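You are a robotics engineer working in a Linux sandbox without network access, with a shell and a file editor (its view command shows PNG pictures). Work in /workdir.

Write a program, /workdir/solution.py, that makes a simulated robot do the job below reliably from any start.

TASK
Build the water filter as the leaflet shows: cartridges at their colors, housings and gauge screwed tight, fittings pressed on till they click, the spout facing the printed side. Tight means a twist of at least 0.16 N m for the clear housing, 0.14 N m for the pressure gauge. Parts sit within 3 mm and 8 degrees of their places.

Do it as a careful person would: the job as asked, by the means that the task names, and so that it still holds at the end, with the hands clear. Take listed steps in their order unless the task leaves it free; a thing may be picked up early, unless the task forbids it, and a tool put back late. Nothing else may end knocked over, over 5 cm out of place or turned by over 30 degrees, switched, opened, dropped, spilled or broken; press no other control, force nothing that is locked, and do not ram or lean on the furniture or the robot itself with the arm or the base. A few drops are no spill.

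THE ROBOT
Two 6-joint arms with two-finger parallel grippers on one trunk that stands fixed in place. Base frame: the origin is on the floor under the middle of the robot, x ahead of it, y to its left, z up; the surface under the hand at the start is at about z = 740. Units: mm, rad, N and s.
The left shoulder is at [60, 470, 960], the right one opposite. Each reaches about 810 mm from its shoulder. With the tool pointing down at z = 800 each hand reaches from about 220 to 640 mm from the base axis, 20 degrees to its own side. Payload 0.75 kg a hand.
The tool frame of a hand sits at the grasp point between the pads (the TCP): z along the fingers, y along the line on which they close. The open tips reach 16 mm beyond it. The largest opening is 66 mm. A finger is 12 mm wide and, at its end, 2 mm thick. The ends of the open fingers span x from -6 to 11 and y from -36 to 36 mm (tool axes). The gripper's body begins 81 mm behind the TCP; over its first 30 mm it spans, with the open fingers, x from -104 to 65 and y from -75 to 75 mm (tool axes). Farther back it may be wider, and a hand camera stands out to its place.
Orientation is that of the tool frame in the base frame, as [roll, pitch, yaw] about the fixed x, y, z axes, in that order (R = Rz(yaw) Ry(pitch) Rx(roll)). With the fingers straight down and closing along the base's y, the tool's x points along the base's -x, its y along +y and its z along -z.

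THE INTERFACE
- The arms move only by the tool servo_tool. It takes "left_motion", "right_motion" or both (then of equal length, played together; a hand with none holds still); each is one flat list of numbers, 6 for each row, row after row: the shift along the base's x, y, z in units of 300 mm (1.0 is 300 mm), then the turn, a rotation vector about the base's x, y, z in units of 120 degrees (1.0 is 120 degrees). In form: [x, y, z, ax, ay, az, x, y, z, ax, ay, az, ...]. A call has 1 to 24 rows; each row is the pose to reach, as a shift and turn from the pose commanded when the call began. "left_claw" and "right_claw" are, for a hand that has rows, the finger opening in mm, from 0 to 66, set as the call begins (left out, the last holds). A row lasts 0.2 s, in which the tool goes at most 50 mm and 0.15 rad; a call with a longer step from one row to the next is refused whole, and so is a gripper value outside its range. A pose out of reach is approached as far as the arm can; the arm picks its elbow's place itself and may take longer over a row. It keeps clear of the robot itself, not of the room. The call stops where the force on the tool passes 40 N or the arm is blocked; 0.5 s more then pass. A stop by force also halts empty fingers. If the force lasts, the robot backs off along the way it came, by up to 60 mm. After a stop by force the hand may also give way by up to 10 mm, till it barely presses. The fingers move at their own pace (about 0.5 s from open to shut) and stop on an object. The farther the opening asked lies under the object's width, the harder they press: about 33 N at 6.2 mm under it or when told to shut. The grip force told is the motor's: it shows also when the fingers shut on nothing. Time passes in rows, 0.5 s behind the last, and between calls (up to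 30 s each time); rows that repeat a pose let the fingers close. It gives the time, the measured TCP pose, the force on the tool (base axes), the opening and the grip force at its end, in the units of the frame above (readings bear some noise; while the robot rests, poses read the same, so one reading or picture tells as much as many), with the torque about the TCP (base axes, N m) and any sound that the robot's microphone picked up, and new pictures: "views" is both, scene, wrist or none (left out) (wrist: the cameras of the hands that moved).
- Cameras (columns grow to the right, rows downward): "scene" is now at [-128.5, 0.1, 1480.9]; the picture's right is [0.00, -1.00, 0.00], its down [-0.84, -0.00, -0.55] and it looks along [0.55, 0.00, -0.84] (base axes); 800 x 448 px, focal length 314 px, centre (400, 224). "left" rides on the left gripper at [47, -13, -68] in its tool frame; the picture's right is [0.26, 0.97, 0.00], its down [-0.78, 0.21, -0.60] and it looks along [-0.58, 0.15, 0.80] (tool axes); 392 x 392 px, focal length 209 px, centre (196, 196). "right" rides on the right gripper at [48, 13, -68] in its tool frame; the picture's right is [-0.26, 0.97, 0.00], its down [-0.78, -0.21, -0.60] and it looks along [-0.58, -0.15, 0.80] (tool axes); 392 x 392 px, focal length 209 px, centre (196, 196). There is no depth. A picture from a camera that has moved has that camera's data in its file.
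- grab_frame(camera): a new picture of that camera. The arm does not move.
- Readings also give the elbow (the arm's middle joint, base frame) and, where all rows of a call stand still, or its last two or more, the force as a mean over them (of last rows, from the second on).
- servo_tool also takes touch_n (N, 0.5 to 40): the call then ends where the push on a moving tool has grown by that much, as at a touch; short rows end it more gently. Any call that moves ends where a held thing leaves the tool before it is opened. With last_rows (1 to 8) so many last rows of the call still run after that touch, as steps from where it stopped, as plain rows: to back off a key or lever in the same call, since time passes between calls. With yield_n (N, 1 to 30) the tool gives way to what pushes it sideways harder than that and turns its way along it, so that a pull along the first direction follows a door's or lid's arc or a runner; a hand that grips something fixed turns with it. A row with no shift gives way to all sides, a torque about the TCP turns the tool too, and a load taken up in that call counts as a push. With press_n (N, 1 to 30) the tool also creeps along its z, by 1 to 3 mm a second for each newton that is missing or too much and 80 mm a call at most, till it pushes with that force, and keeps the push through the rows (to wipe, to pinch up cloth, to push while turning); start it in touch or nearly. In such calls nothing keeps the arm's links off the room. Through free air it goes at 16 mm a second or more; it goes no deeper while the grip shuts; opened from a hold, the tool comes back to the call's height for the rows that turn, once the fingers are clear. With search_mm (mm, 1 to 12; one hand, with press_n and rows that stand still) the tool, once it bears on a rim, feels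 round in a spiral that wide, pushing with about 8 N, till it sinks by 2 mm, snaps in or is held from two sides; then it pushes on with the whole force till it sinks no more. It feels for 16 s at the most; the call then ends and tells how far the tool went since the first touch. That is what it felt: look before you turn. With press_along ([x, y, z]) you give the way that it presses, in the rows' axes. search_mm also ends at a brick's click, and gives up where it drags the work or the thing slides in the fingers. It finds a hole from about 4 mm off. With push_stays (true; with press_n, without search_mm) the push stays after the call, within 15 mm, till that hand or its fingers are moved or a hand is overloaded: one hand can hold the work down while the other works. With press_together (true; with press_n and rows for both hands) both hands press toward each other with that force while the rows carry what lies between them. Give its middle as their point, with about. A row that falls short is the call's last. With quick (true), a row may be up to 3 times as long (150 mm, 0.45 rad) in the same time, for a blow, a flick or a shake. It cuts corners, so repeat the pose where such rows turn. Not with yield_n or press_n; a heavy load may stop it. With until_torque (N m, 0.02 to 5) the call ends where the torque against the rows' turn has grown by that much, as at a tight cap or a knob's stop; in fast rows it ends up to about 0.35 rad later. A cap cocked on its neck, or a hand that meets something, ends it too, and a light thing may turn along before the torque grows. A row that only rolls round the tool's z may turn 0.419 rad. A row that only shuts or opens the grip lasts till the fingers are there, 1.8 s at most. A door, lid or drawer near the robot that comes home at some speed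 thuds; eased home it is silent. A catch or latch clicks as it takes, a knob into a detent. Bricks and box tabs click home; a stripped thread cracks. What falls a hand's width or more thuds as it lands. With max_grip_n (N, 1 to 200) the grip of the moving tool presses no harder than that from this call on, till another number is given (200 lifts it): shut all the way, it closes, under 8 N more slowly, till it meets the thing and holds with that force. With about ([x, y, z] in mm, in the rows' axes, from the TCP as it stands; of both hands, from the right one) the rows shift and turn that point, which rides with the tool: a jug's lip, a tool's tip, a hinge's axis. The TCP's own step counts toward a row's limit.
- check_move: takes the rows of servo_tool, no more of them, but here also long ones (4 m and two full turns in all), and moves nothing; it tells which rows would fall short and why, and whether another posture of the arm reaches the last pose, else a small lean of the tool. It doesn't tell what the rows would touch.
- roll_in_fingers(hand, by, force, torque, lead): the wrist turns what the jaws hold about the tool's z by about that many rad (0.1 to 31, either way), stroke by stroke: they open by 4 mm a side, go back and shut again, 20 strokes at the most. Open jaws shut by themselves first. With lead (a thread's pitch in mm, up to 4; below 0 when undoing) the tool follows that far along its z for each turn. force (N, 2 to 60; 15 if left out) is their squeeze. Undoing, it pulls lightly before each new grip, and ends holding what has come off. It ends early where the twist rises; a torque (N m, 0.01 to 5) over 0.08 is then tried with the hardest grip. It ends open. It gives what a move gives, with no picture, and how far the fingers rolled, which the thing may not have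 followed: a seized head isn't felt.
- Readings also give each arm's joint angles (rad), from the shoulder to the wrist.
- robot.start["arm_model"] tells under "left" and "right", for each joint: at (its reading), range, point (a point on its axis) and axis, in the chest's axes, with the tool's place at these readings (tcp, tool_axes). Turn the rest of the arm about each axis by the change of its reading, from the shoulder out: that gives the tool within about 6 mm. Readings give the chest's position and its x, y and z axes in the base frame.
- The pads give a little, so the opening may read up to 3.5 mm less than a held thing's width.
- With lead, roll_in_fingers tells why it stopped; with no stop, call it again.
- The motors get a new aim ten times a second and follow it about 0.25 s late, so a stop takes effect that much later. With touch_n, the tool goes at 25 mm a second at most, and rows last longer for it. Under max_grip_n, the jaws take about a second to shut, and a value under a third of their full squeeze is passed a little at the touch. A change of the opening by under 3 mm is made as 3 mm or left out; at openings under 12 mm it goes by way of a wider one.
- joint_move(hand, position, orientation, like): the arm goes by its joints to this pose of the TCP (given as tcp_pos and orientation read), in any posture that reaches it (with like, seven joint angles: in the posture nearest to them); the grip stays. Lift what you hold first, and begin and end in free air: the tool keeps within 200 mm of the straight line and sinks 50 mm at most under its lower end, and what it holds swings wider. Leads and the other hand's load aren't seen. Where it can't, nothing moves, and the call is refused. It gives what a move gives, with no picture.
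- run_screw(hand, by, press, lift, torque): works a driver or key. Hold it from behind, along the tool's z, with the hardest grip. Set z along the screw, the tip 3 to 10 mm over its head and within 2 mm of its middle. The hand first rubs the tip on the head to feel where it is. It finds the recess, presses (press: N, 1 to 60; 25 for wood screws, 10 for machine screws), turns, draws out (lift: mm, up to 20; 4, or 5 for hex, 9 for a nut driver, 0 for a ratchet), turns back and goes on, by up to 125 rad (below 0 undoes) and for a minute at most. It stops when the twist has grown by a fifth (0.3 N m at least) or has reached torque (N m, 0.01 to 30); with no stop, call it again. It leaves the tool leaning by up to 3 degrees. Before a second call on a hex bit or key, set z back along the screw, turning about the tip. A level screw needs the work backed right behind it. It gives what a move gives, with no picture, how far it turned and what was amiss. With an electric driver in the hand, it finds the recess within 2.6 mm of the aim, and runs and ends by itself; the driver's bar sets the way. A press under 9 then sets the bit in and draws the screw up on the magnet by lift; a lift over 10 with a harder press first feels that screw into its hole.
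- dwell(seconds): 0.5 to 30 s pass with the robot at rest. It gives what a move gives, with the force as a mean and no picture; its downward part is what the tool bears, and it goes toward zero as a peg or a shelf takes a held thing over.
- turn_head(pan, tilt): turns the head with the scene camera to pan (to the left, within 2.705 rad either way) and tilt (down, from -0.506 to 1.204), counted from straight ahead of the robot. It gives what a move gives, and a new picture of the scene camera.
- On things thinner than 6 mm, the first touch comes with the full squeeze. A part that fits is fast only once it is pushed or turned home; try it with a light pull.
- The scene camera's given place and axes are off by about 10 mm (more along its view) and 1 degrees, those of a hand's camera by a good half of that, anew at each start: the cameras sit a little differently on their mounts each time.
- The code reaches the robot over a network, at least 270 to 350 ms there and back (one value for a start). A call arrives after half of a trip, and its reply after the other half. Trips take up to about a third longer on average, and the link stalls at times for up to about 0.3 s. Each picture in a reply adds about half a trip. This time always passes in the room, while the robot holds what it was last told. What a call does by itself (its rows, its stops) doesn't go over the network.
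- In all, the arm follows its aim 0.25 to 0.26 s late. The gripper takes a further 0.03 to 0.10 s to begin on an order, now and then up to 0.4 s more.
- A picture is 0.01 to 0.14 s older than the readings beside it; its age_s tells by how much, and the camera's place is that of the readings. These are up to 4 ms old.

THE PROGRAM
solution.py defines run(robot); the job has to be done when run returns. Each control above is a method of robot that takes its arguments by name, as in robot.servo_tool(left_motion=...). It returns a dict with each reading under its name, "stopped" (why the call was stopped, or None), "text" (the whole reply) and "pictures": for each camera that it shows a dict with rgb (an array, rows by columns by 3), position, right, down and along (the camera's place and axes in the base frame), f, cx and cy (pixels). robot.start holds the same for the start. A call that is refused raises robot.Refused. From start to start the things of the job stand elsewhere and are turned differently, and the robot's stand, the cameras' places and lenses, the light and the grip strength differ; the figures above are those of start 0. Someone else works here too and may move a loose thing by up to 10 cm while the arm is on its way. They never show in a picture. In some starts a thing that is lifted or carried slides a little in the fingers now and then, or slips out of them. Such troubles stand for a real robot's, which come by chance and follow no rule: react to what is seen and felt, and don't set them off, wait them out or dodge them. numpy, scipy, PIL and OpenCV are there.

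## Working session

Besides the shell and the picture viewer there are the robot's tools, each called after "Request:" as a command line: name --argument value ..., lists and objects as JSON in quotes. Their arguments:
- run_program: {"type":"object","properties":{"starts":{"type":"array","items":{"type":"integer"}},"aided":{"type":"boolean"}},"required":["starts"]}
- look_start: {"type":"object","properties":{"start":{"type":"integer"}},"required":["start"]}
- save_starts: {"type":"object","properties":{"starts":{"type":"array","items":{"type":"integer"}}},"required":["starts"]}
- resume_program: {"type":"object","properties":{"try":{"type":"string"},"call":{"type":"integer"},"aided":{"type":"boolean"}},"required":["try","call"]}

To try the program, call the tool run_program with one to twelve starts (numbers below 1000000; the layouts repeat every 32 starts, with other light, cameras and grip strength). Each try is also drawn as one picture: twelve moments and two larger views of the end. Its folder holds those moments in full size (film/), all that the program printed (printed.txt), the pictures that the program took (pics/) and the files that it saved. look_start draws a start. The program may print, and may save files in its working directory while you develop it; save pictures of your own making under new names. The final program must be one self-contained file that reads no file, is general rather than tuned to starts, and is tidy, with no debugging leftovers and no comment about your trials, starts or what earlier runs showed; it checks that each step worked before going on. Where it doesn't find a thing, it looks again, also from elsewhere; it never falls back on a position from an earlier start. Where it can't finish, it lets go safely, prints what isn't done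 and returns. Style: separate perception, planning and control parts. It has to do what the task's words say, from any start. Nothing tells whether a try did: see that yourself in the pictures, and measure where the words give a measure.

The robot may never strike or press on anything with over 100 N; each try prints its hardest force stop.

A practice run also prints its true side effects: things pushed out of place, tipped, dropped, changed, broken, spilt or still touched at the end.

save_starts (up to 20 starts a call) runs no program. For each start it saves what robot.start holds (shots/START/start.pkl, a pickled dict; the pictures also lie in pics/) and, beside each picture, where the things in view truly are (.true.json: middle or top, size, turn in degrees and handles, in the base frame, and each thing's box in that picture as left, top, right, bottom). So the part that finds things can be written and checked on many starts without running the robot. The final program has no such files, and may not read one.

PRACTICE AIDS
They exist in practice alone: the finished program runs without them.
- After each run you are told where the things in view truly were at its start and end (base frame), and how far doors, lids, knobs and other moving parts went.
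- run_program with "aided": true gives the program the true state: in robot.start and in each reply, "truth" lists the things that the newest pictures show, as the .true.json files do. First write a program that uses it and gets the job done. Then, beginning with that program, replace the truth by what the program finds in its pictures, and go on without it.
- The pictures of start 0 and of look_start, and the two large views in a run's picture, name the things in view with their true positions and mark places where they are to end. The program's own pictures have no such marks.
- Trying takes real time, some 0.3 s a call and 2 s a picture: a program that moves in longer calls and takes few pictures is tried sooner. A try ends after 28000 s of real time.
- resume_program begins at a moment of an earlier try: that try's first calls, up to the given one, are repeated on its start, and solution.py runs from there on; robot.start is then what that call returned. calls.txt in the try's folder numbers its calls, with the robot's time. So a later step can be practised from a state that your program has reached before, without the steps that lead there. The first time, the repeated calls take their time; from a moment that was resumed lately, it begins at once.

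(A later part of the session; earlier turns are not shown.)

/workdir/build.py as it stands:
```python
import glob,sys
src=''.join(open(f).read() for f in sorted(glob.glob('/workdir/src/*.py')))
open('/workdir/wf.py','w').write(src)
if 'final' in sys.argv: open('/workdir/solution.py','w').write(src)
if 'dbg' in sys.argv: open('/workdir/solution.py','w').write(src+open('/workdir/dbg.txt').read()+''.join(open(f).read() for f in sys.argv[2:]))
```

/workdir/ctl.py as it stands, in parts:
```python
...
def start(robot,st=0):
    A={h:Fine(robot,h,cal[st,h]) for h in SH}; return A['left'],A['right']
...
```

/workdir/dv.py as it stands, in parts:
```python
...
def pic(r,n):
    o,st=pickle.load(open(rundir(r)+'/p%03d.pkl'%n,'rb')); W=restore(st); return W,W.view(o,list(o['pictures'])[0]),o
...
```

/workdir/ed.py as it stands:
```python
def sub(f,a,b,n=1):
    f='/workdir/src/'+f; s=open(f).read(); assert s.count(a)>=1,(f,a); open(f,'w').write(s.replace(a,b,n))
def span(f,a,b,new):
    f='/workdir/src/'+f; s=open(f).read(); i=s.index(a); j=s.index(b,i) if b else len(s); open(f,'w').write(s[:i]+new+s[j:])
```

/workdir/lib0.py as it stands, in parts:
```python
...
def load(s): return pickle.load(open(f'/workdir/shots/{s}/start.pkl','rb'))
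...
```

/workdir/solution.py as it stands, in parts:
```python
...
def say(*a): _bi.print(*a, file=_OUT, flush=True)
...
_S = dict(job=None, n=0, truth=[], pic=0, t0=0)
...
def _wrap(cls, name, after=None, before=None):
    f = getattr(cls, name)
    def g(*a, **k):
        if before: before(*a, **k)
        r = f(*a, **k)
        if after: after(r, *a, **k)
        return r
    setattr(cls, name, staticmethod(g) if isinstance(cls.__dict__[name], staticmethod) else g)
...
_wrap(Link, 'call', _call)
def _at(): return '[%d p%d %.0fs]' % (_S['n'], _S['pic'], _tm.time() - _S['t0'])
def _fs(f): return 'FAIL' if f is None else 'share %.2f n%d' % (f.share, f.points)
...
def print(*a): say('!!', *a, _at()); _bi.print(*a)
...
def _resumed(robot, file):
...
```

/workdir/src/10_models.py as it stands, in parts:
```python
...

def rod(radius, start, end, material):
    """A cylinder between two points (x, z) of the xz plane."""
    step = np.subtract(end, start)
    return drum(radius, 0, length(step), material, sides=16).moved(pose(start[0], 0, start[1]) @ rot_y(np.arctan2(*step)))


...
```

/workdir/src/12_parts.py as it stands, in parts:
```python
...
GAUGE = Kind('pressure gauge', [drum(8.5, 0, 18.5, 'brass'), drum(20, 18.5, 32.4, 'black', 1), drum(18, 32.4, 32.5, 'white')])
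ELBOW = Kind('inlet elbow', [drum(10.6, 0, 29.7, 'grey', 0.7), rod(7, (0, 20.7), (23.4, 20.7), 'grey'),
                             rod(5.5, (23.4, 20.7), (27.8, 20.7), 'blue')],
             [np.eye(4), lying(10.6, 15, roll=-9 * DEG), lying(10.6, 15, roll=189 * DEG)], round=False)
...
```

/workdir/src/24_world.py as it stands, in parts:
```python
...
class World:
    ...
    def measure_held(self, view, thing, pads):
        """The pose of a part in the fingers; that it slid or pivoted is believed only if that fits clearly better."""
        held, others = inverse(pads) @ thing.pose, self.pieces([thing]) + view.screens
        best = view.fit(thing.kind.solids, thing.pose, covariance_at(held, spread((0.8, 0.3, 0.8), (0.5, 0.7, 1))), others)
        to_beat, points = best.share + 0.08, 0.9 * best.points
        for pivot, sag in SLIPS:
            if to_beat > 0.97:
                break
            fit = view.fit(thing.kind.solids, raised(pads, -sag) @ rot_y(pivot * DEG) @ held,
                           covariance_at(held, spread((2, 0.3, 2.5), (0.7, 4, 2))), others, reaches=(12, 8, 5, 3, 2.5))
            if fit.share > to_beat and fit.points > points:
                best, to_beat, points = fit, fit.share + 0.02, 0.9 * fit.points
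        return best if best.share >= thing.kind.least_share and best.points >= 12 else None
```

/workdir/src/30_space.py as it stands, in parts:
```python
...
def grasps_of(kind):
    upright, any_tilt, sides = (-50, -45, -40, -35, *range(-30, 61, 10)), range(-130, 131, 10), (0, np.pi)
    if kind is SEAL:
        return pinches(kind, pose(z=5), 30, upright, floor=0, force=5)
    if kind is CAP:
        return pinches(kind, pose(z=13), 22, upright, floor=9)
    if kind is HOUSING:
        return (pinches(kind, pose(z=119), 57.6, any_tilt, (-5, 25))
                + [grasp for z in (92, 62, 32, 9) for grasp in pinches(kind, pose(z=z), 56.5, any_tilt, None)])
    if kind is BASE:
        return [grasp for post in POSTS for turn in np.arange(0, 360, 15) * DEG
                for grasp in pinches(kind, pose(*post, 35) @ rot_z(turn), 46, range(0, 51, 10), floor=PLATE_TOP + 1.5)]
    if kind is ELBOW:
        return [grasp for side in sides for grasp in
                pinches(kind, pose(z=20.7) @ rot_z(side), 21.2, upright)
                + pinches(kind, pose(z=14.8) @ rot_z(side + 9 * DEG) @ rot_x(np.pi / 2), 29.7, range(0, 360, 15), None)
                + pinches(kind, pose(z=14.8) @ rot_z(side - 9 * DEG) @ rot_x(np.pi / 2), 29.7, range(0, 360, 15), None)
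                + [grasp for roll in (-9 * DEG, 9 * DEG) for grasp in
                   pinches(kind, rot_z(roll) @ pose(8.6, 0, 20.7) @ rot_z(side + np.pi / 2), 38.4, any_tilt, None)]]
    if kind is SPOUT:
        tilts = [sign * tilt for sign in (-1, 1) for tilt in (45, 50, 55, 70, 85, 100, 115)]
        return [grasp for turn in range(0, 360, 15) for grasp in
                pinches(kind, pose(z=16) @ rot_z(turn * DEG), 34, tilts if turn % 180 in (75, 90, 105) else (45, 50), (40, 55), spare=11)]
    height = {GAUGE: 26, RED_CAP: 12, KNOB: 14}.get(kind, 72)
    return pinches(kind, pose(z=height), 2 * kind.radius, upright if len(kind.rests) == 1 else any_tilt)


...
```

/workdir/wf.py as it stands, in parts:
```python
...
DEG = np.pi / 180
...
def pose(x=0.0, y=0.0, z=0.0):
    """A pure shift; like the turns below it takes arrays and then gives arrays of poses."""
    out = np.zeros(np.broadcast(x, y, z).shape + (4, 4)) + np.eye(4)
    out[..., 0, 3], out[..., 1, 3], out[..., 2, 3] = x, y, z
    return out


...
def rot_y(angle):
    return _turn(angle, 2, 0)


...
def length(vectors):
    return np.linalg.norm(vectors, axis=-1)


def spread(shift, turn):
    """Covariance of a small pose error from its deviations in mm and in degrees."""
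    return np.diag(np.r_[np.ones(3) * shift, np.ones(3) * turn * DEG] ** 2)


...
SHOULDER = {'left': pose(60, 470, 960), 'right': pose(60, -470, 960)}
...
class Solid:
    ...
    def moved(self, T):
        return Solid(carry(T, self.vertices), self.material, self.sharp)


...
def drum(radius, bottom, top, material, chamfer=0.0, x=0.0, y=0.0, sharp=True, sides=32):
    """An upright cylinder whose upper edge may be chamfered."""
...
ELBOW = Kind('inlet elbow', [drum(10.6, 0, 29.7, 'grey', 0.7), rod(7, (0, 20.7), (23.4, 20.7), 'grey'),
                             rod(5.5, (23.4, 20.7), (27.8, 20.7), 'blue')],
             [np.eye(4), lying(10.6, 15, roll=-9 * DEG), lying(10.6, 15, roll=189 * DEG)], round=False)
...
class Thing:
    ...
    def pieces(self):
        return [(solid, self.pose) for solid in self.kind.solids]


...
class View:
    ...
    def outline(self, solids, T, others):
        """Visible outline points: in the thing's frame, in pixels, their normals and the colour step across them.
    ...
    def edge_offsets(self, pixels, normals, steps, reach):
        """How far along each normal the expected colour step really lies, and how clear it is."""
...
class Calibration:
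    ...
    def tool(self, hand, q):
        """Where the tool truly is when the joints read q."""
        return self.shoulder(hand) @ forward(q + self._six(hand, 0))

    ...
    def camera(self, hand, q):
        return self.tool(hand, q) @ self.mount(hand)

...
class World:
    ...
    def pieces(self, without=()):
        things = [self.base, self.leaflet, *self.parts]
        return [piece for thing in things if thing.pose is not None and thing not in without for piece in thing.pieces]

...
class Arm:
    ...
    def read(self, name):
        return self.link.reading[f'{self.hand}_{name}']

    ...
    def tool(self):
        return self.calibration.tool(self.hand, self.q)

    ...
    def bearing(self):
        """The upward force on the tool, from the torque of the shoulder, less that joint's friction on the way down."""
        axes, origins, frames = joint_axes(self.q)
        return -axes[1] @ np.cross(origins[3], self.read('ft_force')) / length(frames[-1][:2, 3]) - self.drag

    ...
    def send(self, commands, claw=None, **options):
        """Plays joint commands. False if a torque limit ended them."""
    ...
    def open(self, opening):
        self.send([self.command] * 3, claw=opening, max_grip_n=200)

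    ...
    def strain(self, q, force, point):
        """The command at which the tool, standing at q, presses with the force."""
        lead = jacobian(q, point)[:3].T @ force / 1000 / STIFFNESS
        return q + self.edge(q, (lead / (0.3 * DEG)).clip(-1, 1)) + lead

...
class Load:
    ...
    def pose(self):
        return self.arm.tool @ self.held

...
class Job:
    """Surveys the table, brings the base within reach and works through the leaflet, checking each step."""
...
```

View /workdir/v/a.png

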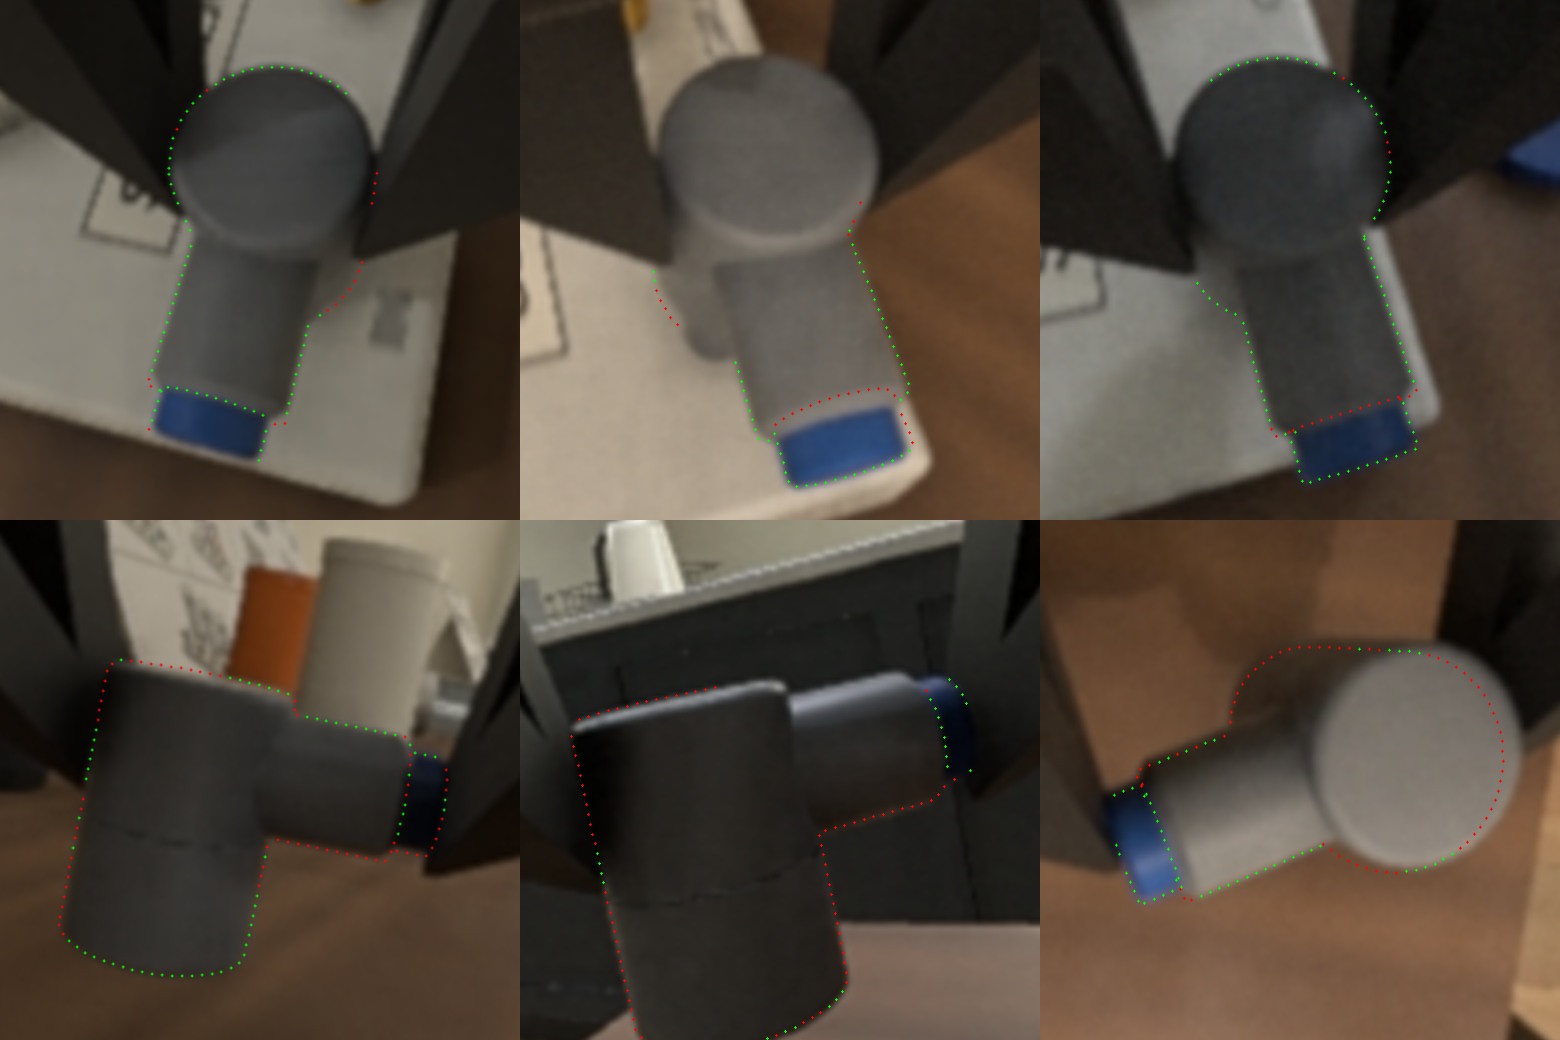

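```bash
cd /workdir; cat adj.py | head -50; cat t29.py | head -50
```

```text
from t2 import *
from scipy.optimize import least_squares
def sdist(v,solid,T,q):
    c=v.contour(solid,v.local(T))
    if c is None: return np.full(len(q),99.)
    p=c[1]; e=np.roll(p,-1,0)-p; L=length(e); k=L>1e-6; n=e[k,::-1]*(1,-1)/L[k,None]
    return (q@n.T-(p[k]*n).sum(1)).max(1)
def adjust(groups,model,p,rest=lambda p:np.eye(4),reaches=(8,5,3,2.5),free=None,prior=3.):
    "groups: list of [spot, [(view,others)]]"
    keys=free or list(p); p=dict(p); n=len(keys)
    for reach in reaches:
        S=model(p); M=[]
        for gi,(spot,V) in enumerate(groups):
            T=spot@rest(p)
            for v,oth in V:
                P,px,nn,st=v.outline(S,T,oth)
                if len(P)<6: continue
                d,c=v.edge_offsets(px,nn,st,reach); own=np.abs([sdist(v,s,T,px) for s in S]).argmin(0)
                for k in set(own): m=(own==k)&(c>.2); M.append((gi,v,k,(px+nn*d[:,None])[m]))
        def res(x,only=None):
            pp={**p,**{k:p[k]+x[i] for i,k in enumerate(keys)}}; S=model(pp); R=rest(pp)
            Ts=[g[0]@pose(*x[n+3*i:][:2])@rot_z(x[n+3*i+2]*DEG)@R for i,g in enumerate(groups)]
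            return np.concatenate([sdist(v,S[k],Ts[gi],q) for gi,v,k,q in M]+[x/prior])
        x=least_squares(res,np.zeros(n+3*len(groups)),loss='cauchy',f_scale=max(reach/4,.5),diff_step=None,max_nfev=4,x_scale=1).x
        for i,k in enumerate(keys): p[k]=round(p[k]+float(x[i]),2)
        for i,g in enumerate(groups): g[0]=g[0]@pose(*x[n+3*i:][:2])@rot_z(x[n+3*i+2]*DEG)
    r=res(x*0); print(p,'n',len(r),'in',(abs(r)<1).mean().round(2)); return p
def hand_views(s):
    cal=getcal(s); L=data(s); return cal,[hview(cal,l) for l in L[3:]]
if __name__=='__main__':
    def leaf(p): return [box((0,3),(-p['w'],p['w']),(0,p['h']),'white').moved(rot_y(p['t']*DEG))]
    G=[]
    for s,x,y,a in((0,685,110,-4),(1,730,135,-3),(9,765,10,9),(3,665,60,-7)):
        cal,V=hand_views(s); sv=sview(cal,data(s))
        f=sv.fit(leaf(dict(w=210,h=297,t=15)),on_table(x,y,-a*DEG*-1),spread((30,30,.1),(.01,6,6)),reaches=(12,8,5,3),tries=5); print(f.pose[:3,3],rotation_vector(f.pose)/DEG,f.share)
        G.append([on_table(*f.pose[:2,3],heading(f.pose)),[(sv,[])]+[(v,v.screens) for v in V[:6]+V[-11:]]])
    p=adjust(G,leaf,dict(w=210,h=297,t=15),reaches=(10,8,5,3))
    sheet([draw(v,[(leaf(p),G[1][0],o)],1,True) for v,o in G[1][1][1:9]],4)
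from dv import *
N={'blue cap':'blue centering cap','spout':'chrome spout'}
R={}
for r,n,name in pickle.load(open('held_cases.pkl','rb')):
    if len(sys.argv)>1 and not any(a in name for a in sys.argv[1:]): continue
    W,v,o=pic(r,n); h=list(o['pictures'])[0]; W.find_base(v)
    tool=W.calibration.tool(h,joint_reading(o,h)); 
    t=min([t for t in W.parts if t.kind.name==name and t.pose is not None and t.mount is None],key=lambda t:length(t.pose[:3,3]-tool[:3,3]))
    tb=[x for x in o['truth'] if x['name']=='filter base']; tt=[x for x in o['truth'] if x['name']==N.get(name,name)]
    if not tb or not tt: continue
    off=np.r_[W.base.pose[:2,3]-tb[0]['centre'][:2],0]; tt=min(tt,key=lambda x:length(x['centre']-t.pose[:3,3]))
    if length(tt['centre']-t.pose[:3,3])>100: continue
    f=W.measure_held(v,t,tool@pose(*PAD))
    def err(T):
        c=carry(T,(*{'inlet elbow':(8.6,0),'spout':(17.5,0)}.get(name,(0,0)),t.kind.height/2))-off-tt['centre']
        return np.r_[length(c[:2]),abs(c[2]),abs(np.arccos(T[2,2].clip(-1,1))/DEG-tt['tilt'])]
    row=np.r_[err(t.pose),err(f.pose) if f else [np.nan]*3,f.share if f else 0, f.points if f else 0]
    R.setdefault(name.split()[-1] if 'cart' in name else name,[]).append(row)
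    if len(sys.argv)>1: print(r,n,tt['tilt'],row)
for k,v in R.items(): v=np.array(v); print('%-16s'%k,len(v),'rms',np.sqrt(np.nanmean(v[:,:6]**2,0)),'max',np.nanmax(v[:,3:6],0),'share',v[:,6].min().round(2),v[:,6].mean().round(2))
```

```bash
cd /workdir; cat > t36.py <<'E'
from dv import *
import re
# elbow shape: coordinate search on the share over close views (upright: table, held, mounted)
def model(p): 
    R=rot_y(np.pi/2)
    return [drum(p['R'],0,p['H'],'grey',p['c']), drum(p['r'],0,p['e'],'grey',p['c2'],sides=24).moved(pose(z=p['z'])@R), drum(p['b'],p['e'],p['t'],'blue',sides=24).moved(pose(z=p['z'])@R)]
C=[]
for f in sorted(glob.glob('runs/03[12]_start*/t.txt')):
    r=f.split('/')[1]; L=open(f).read(); ns=[]
    for m in re.finditer(r'(refine|held|measure) p(\d+) inlet elbow',L): ns.append((int(m[2]),m[1]))
    for n,k in ns:
        try: W2,_,_=pic(r,n+1)
        except Exception: continue
        if k=='held': continue
        W,v,o=pic(r,n); t=[t for t in W2.parts if t.kind is ELBOW][0]
        if t.pose is None or length(v.camera[:3,3]-t.pose[:3,3])>170: continue
        oth=W.pieces([t_ for t_ in W.parts if t_.kind is ELBOW])+v.screens
        fit=v.fit(ELBOW.solids,t.pose,spread(1,1.5),oth)
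        if fit.share>.7 and fit.points>40: C.append([v,fit.pose,oth])
print(len(C)); C=C[::max(1,len(C)//36)]
def cost(p):
    S=model(p); tot=[]
    for c in C:
        v,T,oth=c; f=v.fit(S,T,spread(.7,1),oth,reaches=(2.5,))
        P,px,n,st=v.outline(S,f.pose,oth); d,cl=v.edge_offsets(px,n,st,2.5)
        tot.append(np.where(cl>.2,np.minimum(d**2,1.5),1.5).mean())
    return np.mean(tot)
p=dict(R=10.6,H=29.7,c=.7,r=7,e=23.4,c2=.01,z=20.7,b=5.5,t=27.8); best=cost(p); print(best)
for step in (.5,.3,.15):
    for k in p:
        for s in (1,-1):
            while True:
                q={**p,k:round(p[k]+s*step,2)}
                if q[k]<0: break
                c=cost(q)
                if c<best-1e-4: best,p=c,q
                else: break
    print(best,p,flush=True)
E
timeout 560 python3 t36.py
```

```text
71
0.19305742297107933
0.18222092814029292 {'R': 10.6, 'H': 29.7, 'c': 1.2, 'r': 7, 'e': 23.4, 'c2': 0.51, 'z': 20.7, 'b': 5.5, 't': 27.3}
0.17574788540086544 {'R': 10.6, 'H': 29.7, 'c': 1.2, 'r': 7, 'e': 23.4, 'c2': 0.81, 'z': 20.7, 'b': 5.5, 't': 27.6}
0.15209841955987521 {'R': 10.6, 'H': 29.7, 'c': 1.05, 'r': 7, 'e': 23.7, 'c2': 1.11, 'z': 20.7, 'b': 5.5, 't': 27.6}
```

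```bash
cd /workdir; python3 - <<'E'
from ed import *
sub('10_models.py','''def rod(radius, start, end, material):''','''def rod(radius, start, end, material, chamfer=0.0):''')
sub('10_models.py','''    return drum(radius, 0, length(step), material, sides=16).moved(pose(start[0], 0, start[1]) @ rot_y(np.arctan2(*step)))''',
'''    upright = drum(radius, 0, length(step), material, chamfer, sides=16)
    return upright.moved(pose(start[0], 0, start[1]) @ rot_y(np.arctan2(*step)))''')
sub('12_parts.py','''[drum(10.6, 0, 29.7, 'grey', 0.7), rod(7, (0, 20.7), (23.4, 20.7), 'grey'),
                             rod(5.5, (23.4, 20.7), (27.8, 20.7), 'blue')]''','''[drum(10.6, 0, 29.7, 'grey', 1), rod(7, (0, 20.7), (23.8, 20.7), 'grey', 1.1),
                             rod(5.5, (23.8, 20.7), (27.7, 20.7), 'blue')]''')
E
python3 t35.py | grep -v "^ *\(14\|24\|-14\) "; cat t30.py | head -40
```

```text
5 40 0.91 84 [ 0.65 -0.02 -0.84 -0.1   0.4  -0.32] 19.4
      0 0 0.91 86 [ 0.04 -0.02 -0.99 -0.08  1.76 -0.55]
      6 0 0.92 83 [ 0.11 -0.05 -1.07 -0.09  1.52 -0.47]
      -6 0 0.91 95 [-1.35  0.04 -0.96  0.02  4.89 -0.99]
6 38 0.65 47 [ 0.93  0.06 -0.18  0.08  0.13 -0.98] 19.5
      0 0 0.92 69 [-0.82  0.24  1.18  0.35  6.09 -0.76]
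      6 0 0.91 67 [-0.7   0.28  1.02  0.44  5.73 -0.76]
      -6 0 0.92 67 [-0.91  0.15  1.3   0.17  6.39 -0.72]
7 42 0.96 108 [-0.45  0.15  1.03 -0.02  0.48  1.2 ] 19.5
      0 0 0.93 105 [-0.87  0.02  1.25 -0.03  1.61  1.7 ]
      6 0 0.93 105 [-0.76  0.    1.22 -0.09  1.34  1.63]
      -6 0 0.97 95 [-1.72 -0.06  1.27 -0.16  3.55  2.15]
5 36 0.50 64 [-0.58 -0.07 -0.1   0.07  0.36 -0.19] 37.2
      0 0 0.50 63 [-0.26  0.88 -0.45 -0.01 -0.16  0.16]
      6 0 0.52 66 [-0.61 -2.24 -0.2  -5.85  0.38  0.42]
      -6 0 0.55 71 [-0.24  1.94 -0.43  3.49 -0.4  -0.03]
10 32 0.29 34 [-0.12  0.24  0.58  0.03  0.13 -0.07] 37.2
      0 0 0.27 31 [-0.12  0.45  0.58  0.65  0.1  -0.1 ]
      6 0 0.28 33 [-0.25 -1.85  0.64 -5.24  0.44  0.38]
      -6 0 0.29 34 [-0.04  2.12  0.48  4.97 -0.1  -0.38]
6 34 0.45 53 [-0.53  0.57  0.84  0.04 -0.1  -0.06] 37.4
      0 0 0.69 83 [-0.5  -0.33  4.57  1.18 -0.21 -0.03]
      6 0 0.67 79 [-0.4   0.74  4.63  3.76 -0.35 -0.46]
      -6 0 0.67 83 [-0.6  -1.42  4.59 -1.45 -0.02  0.4 ]
# fake slips: perturb the belief, see if the measurement comes back
from dv import *
rng=np.random.default_rng(0); R={}
for r,n,name in pickle.load(open('held_cases.pkl','rb')):
    W,v,o=pic(r,n); h=list(o['pictures'])[0]; W.find_base(v)
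    tool=W.calibration.tool(h,joint_reading(o,h)); pads=tool@pose(*PAD)
    t=min([t for t in W.parts if t.kind.name==name and t.pose is not None and t.mount is None],key=lambda t:length(t.pose[:3,3]-tool[:3,3]))
    f0=W.measure_held(v,t,pads)
    if f0 is None: continue
    for piv,sag in ((0,3),(10,1),(-10,2),(20,4)):
        t.pose=raised(pads,sag)@rot_y(-piv*DEG)@inverse(pads)@f0.pose
        f=W.measure_held(v,t,pads); d=between(f0.pose,f.pose) if f else np.full(6,np.nan)
        R.setdefault(name.split()[-1] if 'cart' in name else name,[]).append((length(d[:2]),length(d[3:5])/DEG))
for k,v in R.items(): v=np.array(v).reshape(-1,4,2); print('%-16s'%k,'median',np.nanmedian(v,0).ravel().round(1),'max',np.nanmax(v,0).ravel().round(1),'fail',np.isnan(v[...,0]).sum())
```

```bash
cd /workdir; python3 - <<'E'
from ed import *
sub('24_world.py','best.share + 0.08','best.share + 0.1')
s=open('dbg.txt').read()
s=s.replace("def _at():","""def _sent(r, a, *x, **k):
    with open('c.txt', 'a') as f: _bi.print(_S['n'], a.hand[0], *(a.command / DEG).round(3), *(a.q / DEG).round(3), *a.read('ft_force'), *a.read('wrist_torque'), a.width, file=f)
_wrap(Arm, 'send', _sent)
def _at():""",1)
open('dbg.txt','w').write(s)
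E
grep -n "STEP\|pick\|press" runs/032_start14/t.txt | cut -c1-150
cat > x_exp.py <<'E'

def MAKE(robot):
    return _resumed(robot, '032_start9/p026.pkl' if 'start9' in _os.getcwd() else '032_start14/' + [f for f in sorted(_os.listdir('/workdir/runs/032_start14')) if f[0] == 's' and f[1].isdigit() and 160 < int(f[1:-4]) < 200][0])
def SETUP(job):
    job.survey = lambda: True
    job.places = job.places if 'start9' in _os.getcwd() else job.places[:2]
    if 'start9' in _os.getcwd(): job.advance = lambda p: True
    else: job.position_base = lambda: True
E
python3 build.py dbg x_exp.py; ls runs/032_start14/s*.pkl
```

```text
9:    refine p13 pressure gauge r25 ok share 0.79 n42 [ 388.7 -280. ] rest 0 est-true [0.8 0.7 0.2] tilt 0/0
18:    refine p21 pressure gauge r3 ok share 0.63 n26 [ 389.7 -279.8] rest 0 est-true [1.8 0.9 0.2] tilt 0/0
27:STEP inlet elbow    [98 p24 368s]
30:  pick inlet elbow right cost 9.7 grasp 164 w 29.7 lean 30>30 to [ 452.5 -572. ] rest 2 [101 p26 398s]
36:STEP inlet elbow    [124 p28 444s]
39:  pick inlet elbow right cost 5.4 grasp 187 w 38.4 lean 50>40 to [ 445. -600.] rest 0 [130 p30 466s]
45:STEP inlet elbow    [156 p32 508s]
48:  pick inlet elbow right cost 0.6 grasp 122 w 21.2 lean 10>10 to [282.1 113.8] rest None [161 p34 519s]
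64:    press False dz -0.7 F 9.7 ft [12.4, 26.6, 16.4] [223 p39 620s]
65:STEP inlet elbow part   [226 p39 625s]
86:    say('STEP', p, 'part' if p.part else '', 'seen' * p.seen, 'fixed' * p.fixed, _at())
runs/032_start14/s124.pkl
runs/032_start14/s156.pkl
runs/032_start14/s226.pkl
runs/032_start14/s98.pkl
```

```bash
cd /workdir; cat > x_exp.py <<'E'

def MAKE(robot):
    return _resumed(robot, '032_start9/p026.pkl' if 'start9' in _os.getcwd() else '032_start14/s226.pkl')
def SETUP(job):
    job.survey = lambda: True
    job.places = job.places if 'start9' in _os.getcwd() else job.places[:1]
    if 'start9' in _os.getcwd(): job.advance = lambda p: True
    else: job.position_base = lambda: True
_press = Job.press
def press(self, arm, point, most, *a):
    q = arm.q
    for force in (6, 9):
        for trim in (0, -0.3, -0.6, -0.9, -0.3, 0):
            c = arm.strain(q, force * np.r_[0.4 * arm.tool[:2, 2], -1], point); c[2] += trim * DEG
            arm.send([c] * 2); say('   ', force, trim, ((arm.q - q) / DEG).round(2).tolist(), arm.read('ft_force'), '%.1f' % arm.bearing(), self.link.clicked)
    _press(self, arm, point, most, *a)
Job.press = press
E
python3 build.py dbg x_exp.py
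```

```text
(no output)
```

Request:
resume_program --try "032_start9" --call 87 --aided true

```text
start 9: the program ran to its end; ended at 463 s after 113 calls; force stops 0; side effects: none; picture: runs/033_start9/film.png
truly, at the start (base frame, mm): filter base middle [502.0, -12.0, 775.0], turned -176.0 degrees; rubber seal middle [534.0, 296.0, 744.0], turned -33.0 degrees; white cartridge middle [458.0, 320.0, 785.0], turned -48.0 degrees; blue centering cap middle [651.0, 146.0, 748.0], turned -126.0 degrees; rubber seal middle [380.0, 410.0, 744.0], turned 7.0 degrees; black cartridge middle [676.0, 314.0, 785.0], turned -109.0 degrees; blue centering cap middle [753.0, 391.0, 748.0], turned 50.0 degrees; rubber seal middle [643.0, 402.0, 744.0], turned -138.0 degrees; orange cartridge middle [521.0, 171.0, 785.0], turned -18.0 degrees; blue centering cap middle [426.0, 153.0, 748.0], turned 59.0 degrees; inlet elbow middle [690.0, -185.0, 749.0], turned 83.0 degrees; red port cap middle [464.0, -318.0, 749.0], turned 10.0 degrees; green flow knob middle [429.0, -149.0, 751.0], turned 135.0 degrees; pressure gauge middle [408.0, -284.0, 756.0], turned -50.0 degrees; clear housing middle [556.0, -214.0, 768.0], turned 24.0 degrees; clear housing middle [574.0, -311.0, 768.0], turned 3.0 degrees
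truly, at the end (base frame, mm): filter base middle [375.0, 104.0, 775.0], turned 90.0 degrees; rubber seal middle [534.0, 296.0, 744.0], turned -33.0 degrees; white cartridge middle [458.0, 320.0, 785.0], turned -48.0 degrees; blue centering cap middle [651.0, 146.0, 748.0], turned -126.0 degrees; rubber seal middle [380.0, 410.0, 744.0], turned 7.0 degrees; black cartridge middle [676.0, 314.0, 785.0], turned -109.0 degrees; blue centering cap middle [753.0, 391.0, 748.0], turned 50.0 degrees; rubber seal middle [643.0, 402.0, 744.0], turned -138.0 degrees; orange cartridge middle [521.0, 171.0, 785.0], turned -18.0 degrees; blue centering cap middle [525.0, 596.0, 748.0], turned 89.0 degrees; inlet elbow middle [690.0, -185.0, 749.0], turned 83.0 degrees; red port cap middle [464.0, -318.0, 749.0], turned 10.0 degrees; green flow knob middle [429.0, -149.0, 751.0], turned 135.0 degrees; pressure gauge middle [408.0, -284.0, 756.0], turned -50.0 degrees; clear housing middle [556.0, -214.0, 768.0], turned 24.0 degrees; clear housing middle [574.0, -311.0, 768.0], turned 3.0 degrees
Mishap: stopped in row 1 (left hand): the held thing left the tool; the commanded pose is now the measured one
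Not done, or not surely: inlet elbow, red port cap, green flow knob, pressure gauge, rubber seal of stage 1, rubber seal of stage 2, rubber seal of stage 3, white cartridge of stage 1, black cartridge of stage 2, orange cartridge of stage 3, blue cap of stage 1, blue cap of stage 2, blue cap of stage 3, clear housing of stage 1, clear housing of stage 2, clear housing of stage 3, spout
```

Request:
resume_program --try "032_start14" --call 226 --aided true

```text
start 14: the program ran to its end; ended at 597 s after 49 calls; force stops 0; side effects: none; picture: runs/034_start14/film.png
truly, at the start (base frame, mm): filter base middle [318.0, -28.0, 775.0], turned -83.0 degrees; rubber seal middle [443.0, 195.0, 744.0], turned -82.0 degrees; white cartridge middle [368.0, 220.0, 785.0], turned 138.0 degrees; blue centering cap middle [262.0, 246.0, 748.0], turned 66.0 degrees; rubber seal middle [300.0, 332.0, 744.0], turned -113.0 degrees; black cartridge middle [489.0, 301.0, 785.0], turned -2.0 degrees; blue centering cap middle [624.0, 293.0, 748.0], turned 125.0 degrees; rubber seal middle [609.0, 380.0, 744.0], turned 165.0 degrees; orange cartridge middle [496.0, 144.0, 785.0], turned -179.0 degrees; blue centering cap middle [499.0, 410.0, 748.0], turned -9.0 degrees; inlet elbow middle [473.0, -370.0, 749.0], turned 90.0 degrees; red port cap middle [343.0, -220.0, 749.0], turned -88.0 degrees; green flow knob middle [267.0, -296.0, 751.0], turned -30.0 degrees; pressure gauge middle [388.0, -283.0, 756.0], turned -39.0 degrees; clear housing middle [498.0, -151.0, 768.0], turned 101.0 degrees; clear housing middle [489.0, -295.0, 805.0], turned -87.0 degrees
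truly, at the end (base frame, mm): filter base middle [338.0, -8.0, 775.0], turned -84.0 degrees; rubber seal middle [443.0, 195.0, 744.0], turned -82.0 degrees; white cartridge middle [368.0, 220.0, 785.0], turned 138.0 degrees; blue centering cap middle [262.0, 246.0, 748.0], turned 66.0 degrees; rubber seal middle [300.0, 332.0, 744.0], turned -113.0 degrees; black cartridge middle [489.0, 301.0, 785.0], turned -2.0 degrees; blue centering cap middle [624.0, 293.0, 748.0], turned 125.0 degrees; rubber seal middle [609.0, 380.0, 744.0], turned 165.0 degrees; orange cartridge middle [496.0, 144.0, 785.0], turned -179.0 degrees; blue centering cap middle [499.0, 410.0, 748.0], turned -9.0 degrees; inlet elbow middle [281.0, 120.0, 781.0], turned -84.0 degrees; red port cap middle [343.0, -220.0, 749.0], turned -88.0 degrees; green flow knob middle [267.0, -296.0, 751.0], turned -30.0 degrees; pressure gauge middle [388.0, -283.0, 756.0], turned -39.0 degrees; clear housing middle [498.0, -151.0, 768.0], turned 101.0 degrees; clear housing middle [489.0, -295.0, 805.0], turned -87.0 degrees
The filter is built.
```

```bash
cd /workdir; cut -c1-170 runs/033_start9/t.txt; cut -c1-170 runs/034_start14/t.txt; python3 - <<'E'
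from dv import *
D=[l.split() for l in open('runs/033_start9/c.txt')]
for l in D[5:75]:
    x=np.array(l[2:],float); c,q,f=x[:6],x[6:12],x[12:15]; a=q[0]*DEG
    print(l[0],'q',q.round(1).tolist(),'e',(c-q).round(2).tolist(),'F r,t,z',np.round([f[0]*np.cos(a)+f[1]*np.sin(a),-f[0]*np.sin(a)+f[1]*np.cos(a),f[2]]).tolist(),x[-1]) if 10<int(l[0])<45 else 0
E
```

```text
    base p1 share 1.00 n174 moved [ 0.1 -0.1 -0. ] est-true [-2.7  3.7] -0.4
  drag left [499.3  -8.3] [388.9 120.7] turn -100 lean 30 [3 p1 7s]
    base p2 share 0.92 n436 moved [ 0.3 -0.3 -0.1] est-true [-3.  4.] -0.5
    glide left -2.2 [ 1.1 -1.1  2.2 -0.5 -0.6  0.2] F -0.3 [13 p2 17s]
    gripped w 47.2 err [ 1.1 -1.1  1.8 -0.7 -0.5 -0.2] q [-50.  61.  48.   7.  43.  -9.] [17 p2 19s]
      STOP stopped in row 1 (left hand): the held thing left the tool; the commanded pose is now the 
!! Mishap: stopped in row 1 (left hand): the held thing left the tool; the commanded pose is now the measured one [33 p2 38s]
    base p3 FAIL share 0.13 n25 moved [0. 0. 0.] est-true [18.6  9.9] -38.8
    base p3 share 0.96 n188 moved [ 0.4  0.4 -0. ] est-true [-2.   3.6] -0.1
  drag left [405.   90.6] [377.2 105.4] turn -60 lean 0 [40 p3 53s]
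    base p4 share 0.99 n398 moved [0.4 0.1 0.1] est-true [-2.4  3.7] -0.0
    glide left -0.3 [-0.6 -0.6  0.3  0.   0.   0.1] F 1.2 [49 p4 63s]
    gripped w 47.6 err [-0.6 -0.5  0.5  0.1  0.   0.2] q [-51.  46.  71.   0.  62.  77.] [50 p4 65s]
    dragged [-1.   0.1  0.   0.   0.  -0.9] [73 p4 93s]
    base p5 FAIL share 0.20 n41 moved [ 0.  0. -0.] est-true [ 3.  -8.6] -25.1
    base p5 share 1.00 n202 moved [-0.1  0.  -0. ] est-true [-3.3  3.6] -0.1
  drag left [370.7 116.6] [372.4 107. ] turn -20 lean 0 [77 p5 107s]
    base p6 share 0.96 n539 moved [0.3 0.1 0.1] est-true [-3.5  3.9] -0.1
    glide left 0.2 [ 0.9 -0.4 -0.2 -0.   0.1 -0.3] F 0.2 [84 p6 118s]
    gripped w 47.6 err [ 0.2 -0.1  0.8  0.1 -0.  -0.1] q [-52.  37.  90.   0.  53.  22.] [86 p6 120s]
    dragged [ 0.6 -0.1  0.   0.   0.  -0. ] [109 p6 144s]
    base p7 share 1.00 n201 moved [-0.1  0.1  0.5] est-true [-2.6  3.5] 0.3
!! Not done, or not surely: inlet elbow, red port cap, green flow knob, pressure gauge, rubber seal of stage 1, rubber seal of stage 2, rubber seal of stage 3, white cart
STEP inlet elbow part   [2 p0 1s]
    base p1 share 0.98 n355 moved [ 0.2 -0.1 -0.1] est-true [1.  3.4] -0.0
    measure p1 inlet elbow ok share 0.64 n61 [ 0.2  0.2  1.5 -0.4 -0.4  0.9] est-true [-0.  -9.2  1.3] tilt 0/1
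    sits True [3 p1 2s]
STEP inlet elbow part seen  [3 p1 2s]
    base p2 share 1.00 n106 moved [-0.3 -0.1 -0. ] est-true [0.9 3.6] -0.0
    enter left 5.1 [-0.4 -0.4  0.9  0.1  0.1 -0. ] F 6.2 q [-58.  27. 102.  -2.  51.  -5.] [21 p2 18s]
    6 0 [-0.0, -0.03, 0.07, 0.01, -0.16, -0.0] [5.0, -10.0, 15.4] 10.0 False
    6 -0.3 [0.01, -0.1, 0.18, 0.02, -0.31, 0.0] [0.2, 0.0, 12.4] 8.4 False
    6 -0.6 [0.01, -0.1, 0.18, 0.02, -0.31, 0.0] [-0.8, -0.1, 11.8] 7.9 False
    6 -0.9 [0.04, -0.07, 0.1, 0.01, -0.15, 0.04] [-9.1, 11.8, 8.5] 6.5 False
    6 -0.3 [0.06, -0.08, 0.11, 0.01, -0.15, 0.12] [-0.4, -1.4, 12.0] 7.9 False
    6 0 [0.06, -0.12, 0.22, 0.02, -0.33, 0.11] [4.7, -8.4, 16.4] 11.2 False
    9 0 [0.06, -0.18, 0.33, 0.03, -0.43, 0.11] [5.6, -11.2, 17.0] 11.4 False
    9 -0.3 [0.07, -0.16, 0.29, 0.01, -0.3, 0.12] [-0.8, 0.6, 13.4] 9.6 False
    9 -0.6 [0.06, -0.13, 0.27, 0.01, -0.3, 0.11] [2.5, -3.6, 14.0] 9.5 False
    9 -0.9 [0.06, -0.03, 0.05, -0.0, -0.02, 0.18] [-7.6, 10.4, 11.5] 9.2 False
    9 -0.3 [0.06, -0.04, 0.1, 0.01, -0.17, 0.17] [3.1, -8.1, 16.8] 11.7 False
    9 0 [0.06, -0.04, 0.12, 0.01, -0.19, 0.18] [1.8, -6.6, 16.5] 11.7 False
      heard snap
    press True dz -1.0 F 17.8 ft [0.8, -5.0, 22.4] [39 p2 39s]
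STEP inlet elbow part   [43 p2 43s]
    base p3 share 0.98 n103 moved [0.1 0.3 0.1] est-true [1.2 3.6] 0.0
    measure p3 inlet elbow ok share 0.79 n71 [-0.   0.2  1.1 -1.2  0.7 -0.1] est-true [-0.3 -9.2  1. ] tilt 0/1
    sits True [44 p3 44s]
!! The filter is built. [49 p3 48s]
11 q [-50.3, 59.8, 49.0, 6.7, 40.9, -8.6] e [-0.13, -0.01, -1.52, -0.01, 0.69, -0.08] F r,t,z [-1.0, -0.0, 4.0] 66.0
12 q [-50.4, 60.0, 49.0, 6.7, 40.8, -8.6] e [-0.12, -0.03, -1.48, -0.01, 0.99, -0.2] F r,t,z [-8.0, -0.0, 3.0] 66.0
13 q [-50.3, 60.4, 48.4, 6.6, 42.2, -8.5] e [-0.14, -0.42, -0.89, 0.34, -0.07, -0.45] F r,t,z [-16.0, 1.0, 4.0] 66.0
14 q [-50.3, 60.7, 47.5, 6.6, 42.4, -8.4] e [-0.19, -0.69, -0.24, 0.42, -0.49, -0.71] F r,t,z [-18.0, -1.0, 4.0] 66.0
15 q [-50.4, 60.7, 47.4, 7.2, 42.4, -9.4] e [-0.17, -2.47, 0.16, 0.0, 0.01, 0.01] F r,t,z [19.0, 0.0, -4.0] 66.0
16 q [-50.5, 60.6, 47.7, 7.3, 42.7, -9.5] e [-0.15, -2.91, 0.1, -0.14, -0.08, 0.38] F r,t,z [19.0, 1.0, -6.0] 66.0
17 q [-50.5, 60.6, 47.9, 7.1, 42.7, -9.2] e [-0.16, -2.88, -0.17, 0.06, -0.09, 0.03] F r,t,z [29.0, 0.0, -1.0] 47.2
18 q [-50.5, 60.6, 47.6, 7.1, 43.2, -9.5] e [-0.0, -3.63, -0.61, 0.44, -1.04, 0.39] F r,t,z [-32.0, 1.0, -5.0] 47.2
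19 q [-50.5, 60.7, 47.7, 7.2, 43.1, -9.6] e [-0.01, -3.9, -0.08, 0.37, -1.38, 0.81] F r,t,z [16.0, 0.0, -5.0] 47.2
20 q [-49.6, 57.1, 55.3, 3.0, 37.4, -1.3] e [0.33, -4.47, 0.11, -0.61, -0.1, 2.59] F r,t,z [38.0, -2.0, -8.0] 47.6
21 q [-48.2, 53.9, 61.7, -3.8, 35.1, 11.7] e [0.22, -4.23, 0.09, -0.21, -0.21, 1.82] F r,t,z [30.0, -1.0, -7.0] 47.6
22 q [-47.0, 51.3, 67.0, -10.6, 33.3, 23.9] e [0.14, -4.01, -0.22, -0.01, 0.3, 1.68] F r,t,z [30.0, -1.0, -6.0] 47.6
23 q [-45.7, 49.5, 70.4, -16.9, 33.9, 36.4] e [-0.03, -4.2, 0.32, -0.1, 0.11, 1.3] F r,t,z [26.0, -1.0, -9.0] 47.6
24 q [-44.5, 47.6, 74.1, -22.6, 34.3, 48.1] e [-0.09, -3.96, 0.11, -0.29, 0.23, 1.07] F r,t,z [26.0, -0.0, -8.0] 47.4
25 q [-43.4, 46.1, 77.4, -28.1, 35.2, 59.2] e [-0.12, -3.66, -0.51, 0.25, 0.83, 0.56] F r,t,z [24.0, -0.0, -10.0] 47.2
26 q [-42.4, 45.2, 79.2, -31.5, 37.5, 68.2] e [-0.09, -3.79, -0.45, 0.16, 0.96, 0.93] F r,t,z [23.0, -0.0, -9.0] 47.2
27 q [-41.5, 44.3, 80.8, -33.4, 40.5, 76.3] e [0.11, -3.79, -0.35, -0.53, 0.75, 1.62] F r,t,z [23.0, 0.0, -10.0] 47.2
28 q [-40.4, 43.6, 82.1, -35.7, 43.5, 84.8] e [0.05, -3.84, -0.26, -0.15, 0.55, 1.26] F r,t,z [21.0, -2.0, -10.0] 47.0
29 q [-39.6, 43.1, 83.2, -36.4, 46.1, 91.7] e [0.19, -3.8, -0.21, -0.21, 0.84, 1.4] F r,t,z [22.0, -1.0, -10.0] 46.4
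30 q [-38.7, 42.4, 84.6, -37.0, 49.1, 98.8] e [0.08, -3.57, -0.56, 0.23, 1.03, 0.76] F r,t,z [23.0, -2.0, -12.0] 46.0
31 q [-37.4, 41.6, 85.0, -35.0, 53.1, 105.3] e [-0.61, -3.11, -0.44, -0.92, 0.13, 0.01] F r,t,z [17.0, 5.0, -11.0] 28.8
34 q [-37.6, 40.8, 85.3, -35.2, 53.2, 105.2] e [-0.01, -1.47, -0.29, -0.19, 0.01, -0.0] F r,t,z [6.0, 1.0, -1.0] 0.0
35 q [-37.6, 40.8, 85.1, -35.1, 53.6, 105.1] e [-0.03, -1.48, -0.15, -0.35, -0.39, 0.13] F r,t,z [-9.0, -1.0, -2.0] 12.0
36 q [-35.8, 37.6, 85.8, -34.0, 56.8, 105.0] e [0.06, -2.68, -0.21, 0.22, 0.27, -0.77] F r,t,z [16.0, -1.0, -6.0] 12.0
38 q [49.9, -15.0, 100.2, 0.1, 94.8, -0.3] e [0.21, -1.38, 0.06, 0.11, 0.11, -0.02] F r,t,z [12.0, -1.0, 5.0] 12.0
42 q [-51.0, 42.8, 68.8, 0.4, 68.3, 76.6] e [-0.14, -0.6, 0.66, 0.07, -0.49, -0.05] F r,t,z [3.0, 1.0, 4.0] 66.0
43 q [-51.0, 42.8, 68.8, 0.3, 68.3, 76.6] e [-0.14, -0.67, 0.72, 0.1, -0.58, -0.06] F r,t,z [3.0, 1.0, 5.0] 66.0
44 q [-51.1, 42.9, 69.3, 0.5, 68.3, 76.4] e [-0.19, -2.22, 0.38, 0.07, 0.13, -0.05] F r,t,z [15.0, 1.0, -2.0] 66.0
```

```bash
cd /workdir; python3 - <<'E'
from ed import *
sub('30_space.py','range(-130, 131, 10)','range(-150, 151, 10)')
E
ls shots | wc -l; cat lib0.py | head -30; cat > t37.py <<'E'
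from dv import *
import json
N={'blue centering cap':'blue cap','chrome spout':'spout'}
R={}
for s in range(32):
    seen={}
    for f in glob.glob(f'shots/{s}/pics/*.true.json'):
        d=json.load(open(f)); d=d if isinstance(d,list) else d.get('things',d)
        for t in d: seen[(t['name'],tuple(np.round(t['centre'][:2])))]=t
    for (n,xy),t in seen.items(): R.setdefault(N.get(n,n),[]).append((min(length(np.array(xy)-S[:2,3]) for S in SHOULDER.values()),s,xy,t.get('tilt')))
for k,v in R.items(): v.sort(reverse=True); print(k,len(v),[(int(d),s,t) for d,s,xy,t in v[:6]])
E
python3 t37.py
```

```text
32
import numpy as np, cv2, json, pickle
def load(s): return pickle.load(open(f'/workdir/shots/{s}/start.pkl','rb'))
def truth(s):
    d={}
    for c in ['scene','left','right']:
        for t in json.load(open(f'/workdir/shots/{s}/pics/000_{c}.true.json'))['things']:
            d[(t['name'],tuple(t['centre']))]=t
    return list(d.values())
def proj(p,P):
    d=np.asarray(P,float)-np.asarray(p['position'])
    z=d@np.asarray(p['along'])
    return np.stack([p['cx']+p['f']*(d@np.asarray(p['right']))/z,p['cy']+p['f']*(d@np.asarray(p['down']))/z],-1)
def loadpic(f):
    f=f.replace('.png','')
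    p=json.load(open(f+'.json')); p['rgb']=cv2.imread(f+'.png')[:,:,::-1].copy(); return p
filter base 32 [(675, 27, 0), (667, 23, 0), (647, 13, 0), (645, 26, 0), (642, 30, 0), (636, 9, 0)]
rubber seal 94 [(682, 23, 0), (655, 30, 0), (627, 7, 0), (621, 20, 0), (610, 11, 0), (603, 10, 0)]
white cartridge 32 [(653, 1, 0), (644, 26, 0), (637, 29, 0), (633, 24, 0), (628, 10, 0), (585, 27, 0)]
blue cap 96 [(723, 1, 0), (702, 10, 0), (697, 9, 0), (694, 12, 0), (673, 9, 0), (671, 24, 0)]
black cartridge 32 [(669, 27, 0), (644, 17, 0), (635, 9, 0), (611, 20, 0), (608, 5, 0), (607, 2, 0)]
orange cartridge 32 [(668, 23, 0), (636, 13, 0), (629, 27, 0), (627, 5, 0), (625, 0, 0), (622, 6, 0)]
inlet elbow 32 [(706, 19, 91), (691, 9, 91), (640, 17, 91), (593, 23, 91), (572, 28, 91), (531, 27, 91)]
red port cap 32 [(664, 10, 0), (646, 15, 0), (581, 26, 0), (581, 27, 0), (551, 21, 0), (534, 4, 0)]
green flow knob 32 [(615, 12, 0), (576, 27, 0), (572, 23, 0), (565, 5, 0), (564, 4, 0), (548, 1, 0)]
pressure gauge 32 [(585, 28, 0), (572, 1, 0), (525, 17, 0), (523, 5, 0), (519, 2, 0), (503, 21, 0)]
clear housing 66 [(720, 2, 90), (712, 17, 90), (702, 21, 90), (701, 1, 90), (696, 28, 90), (681, 4, 90)]
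```

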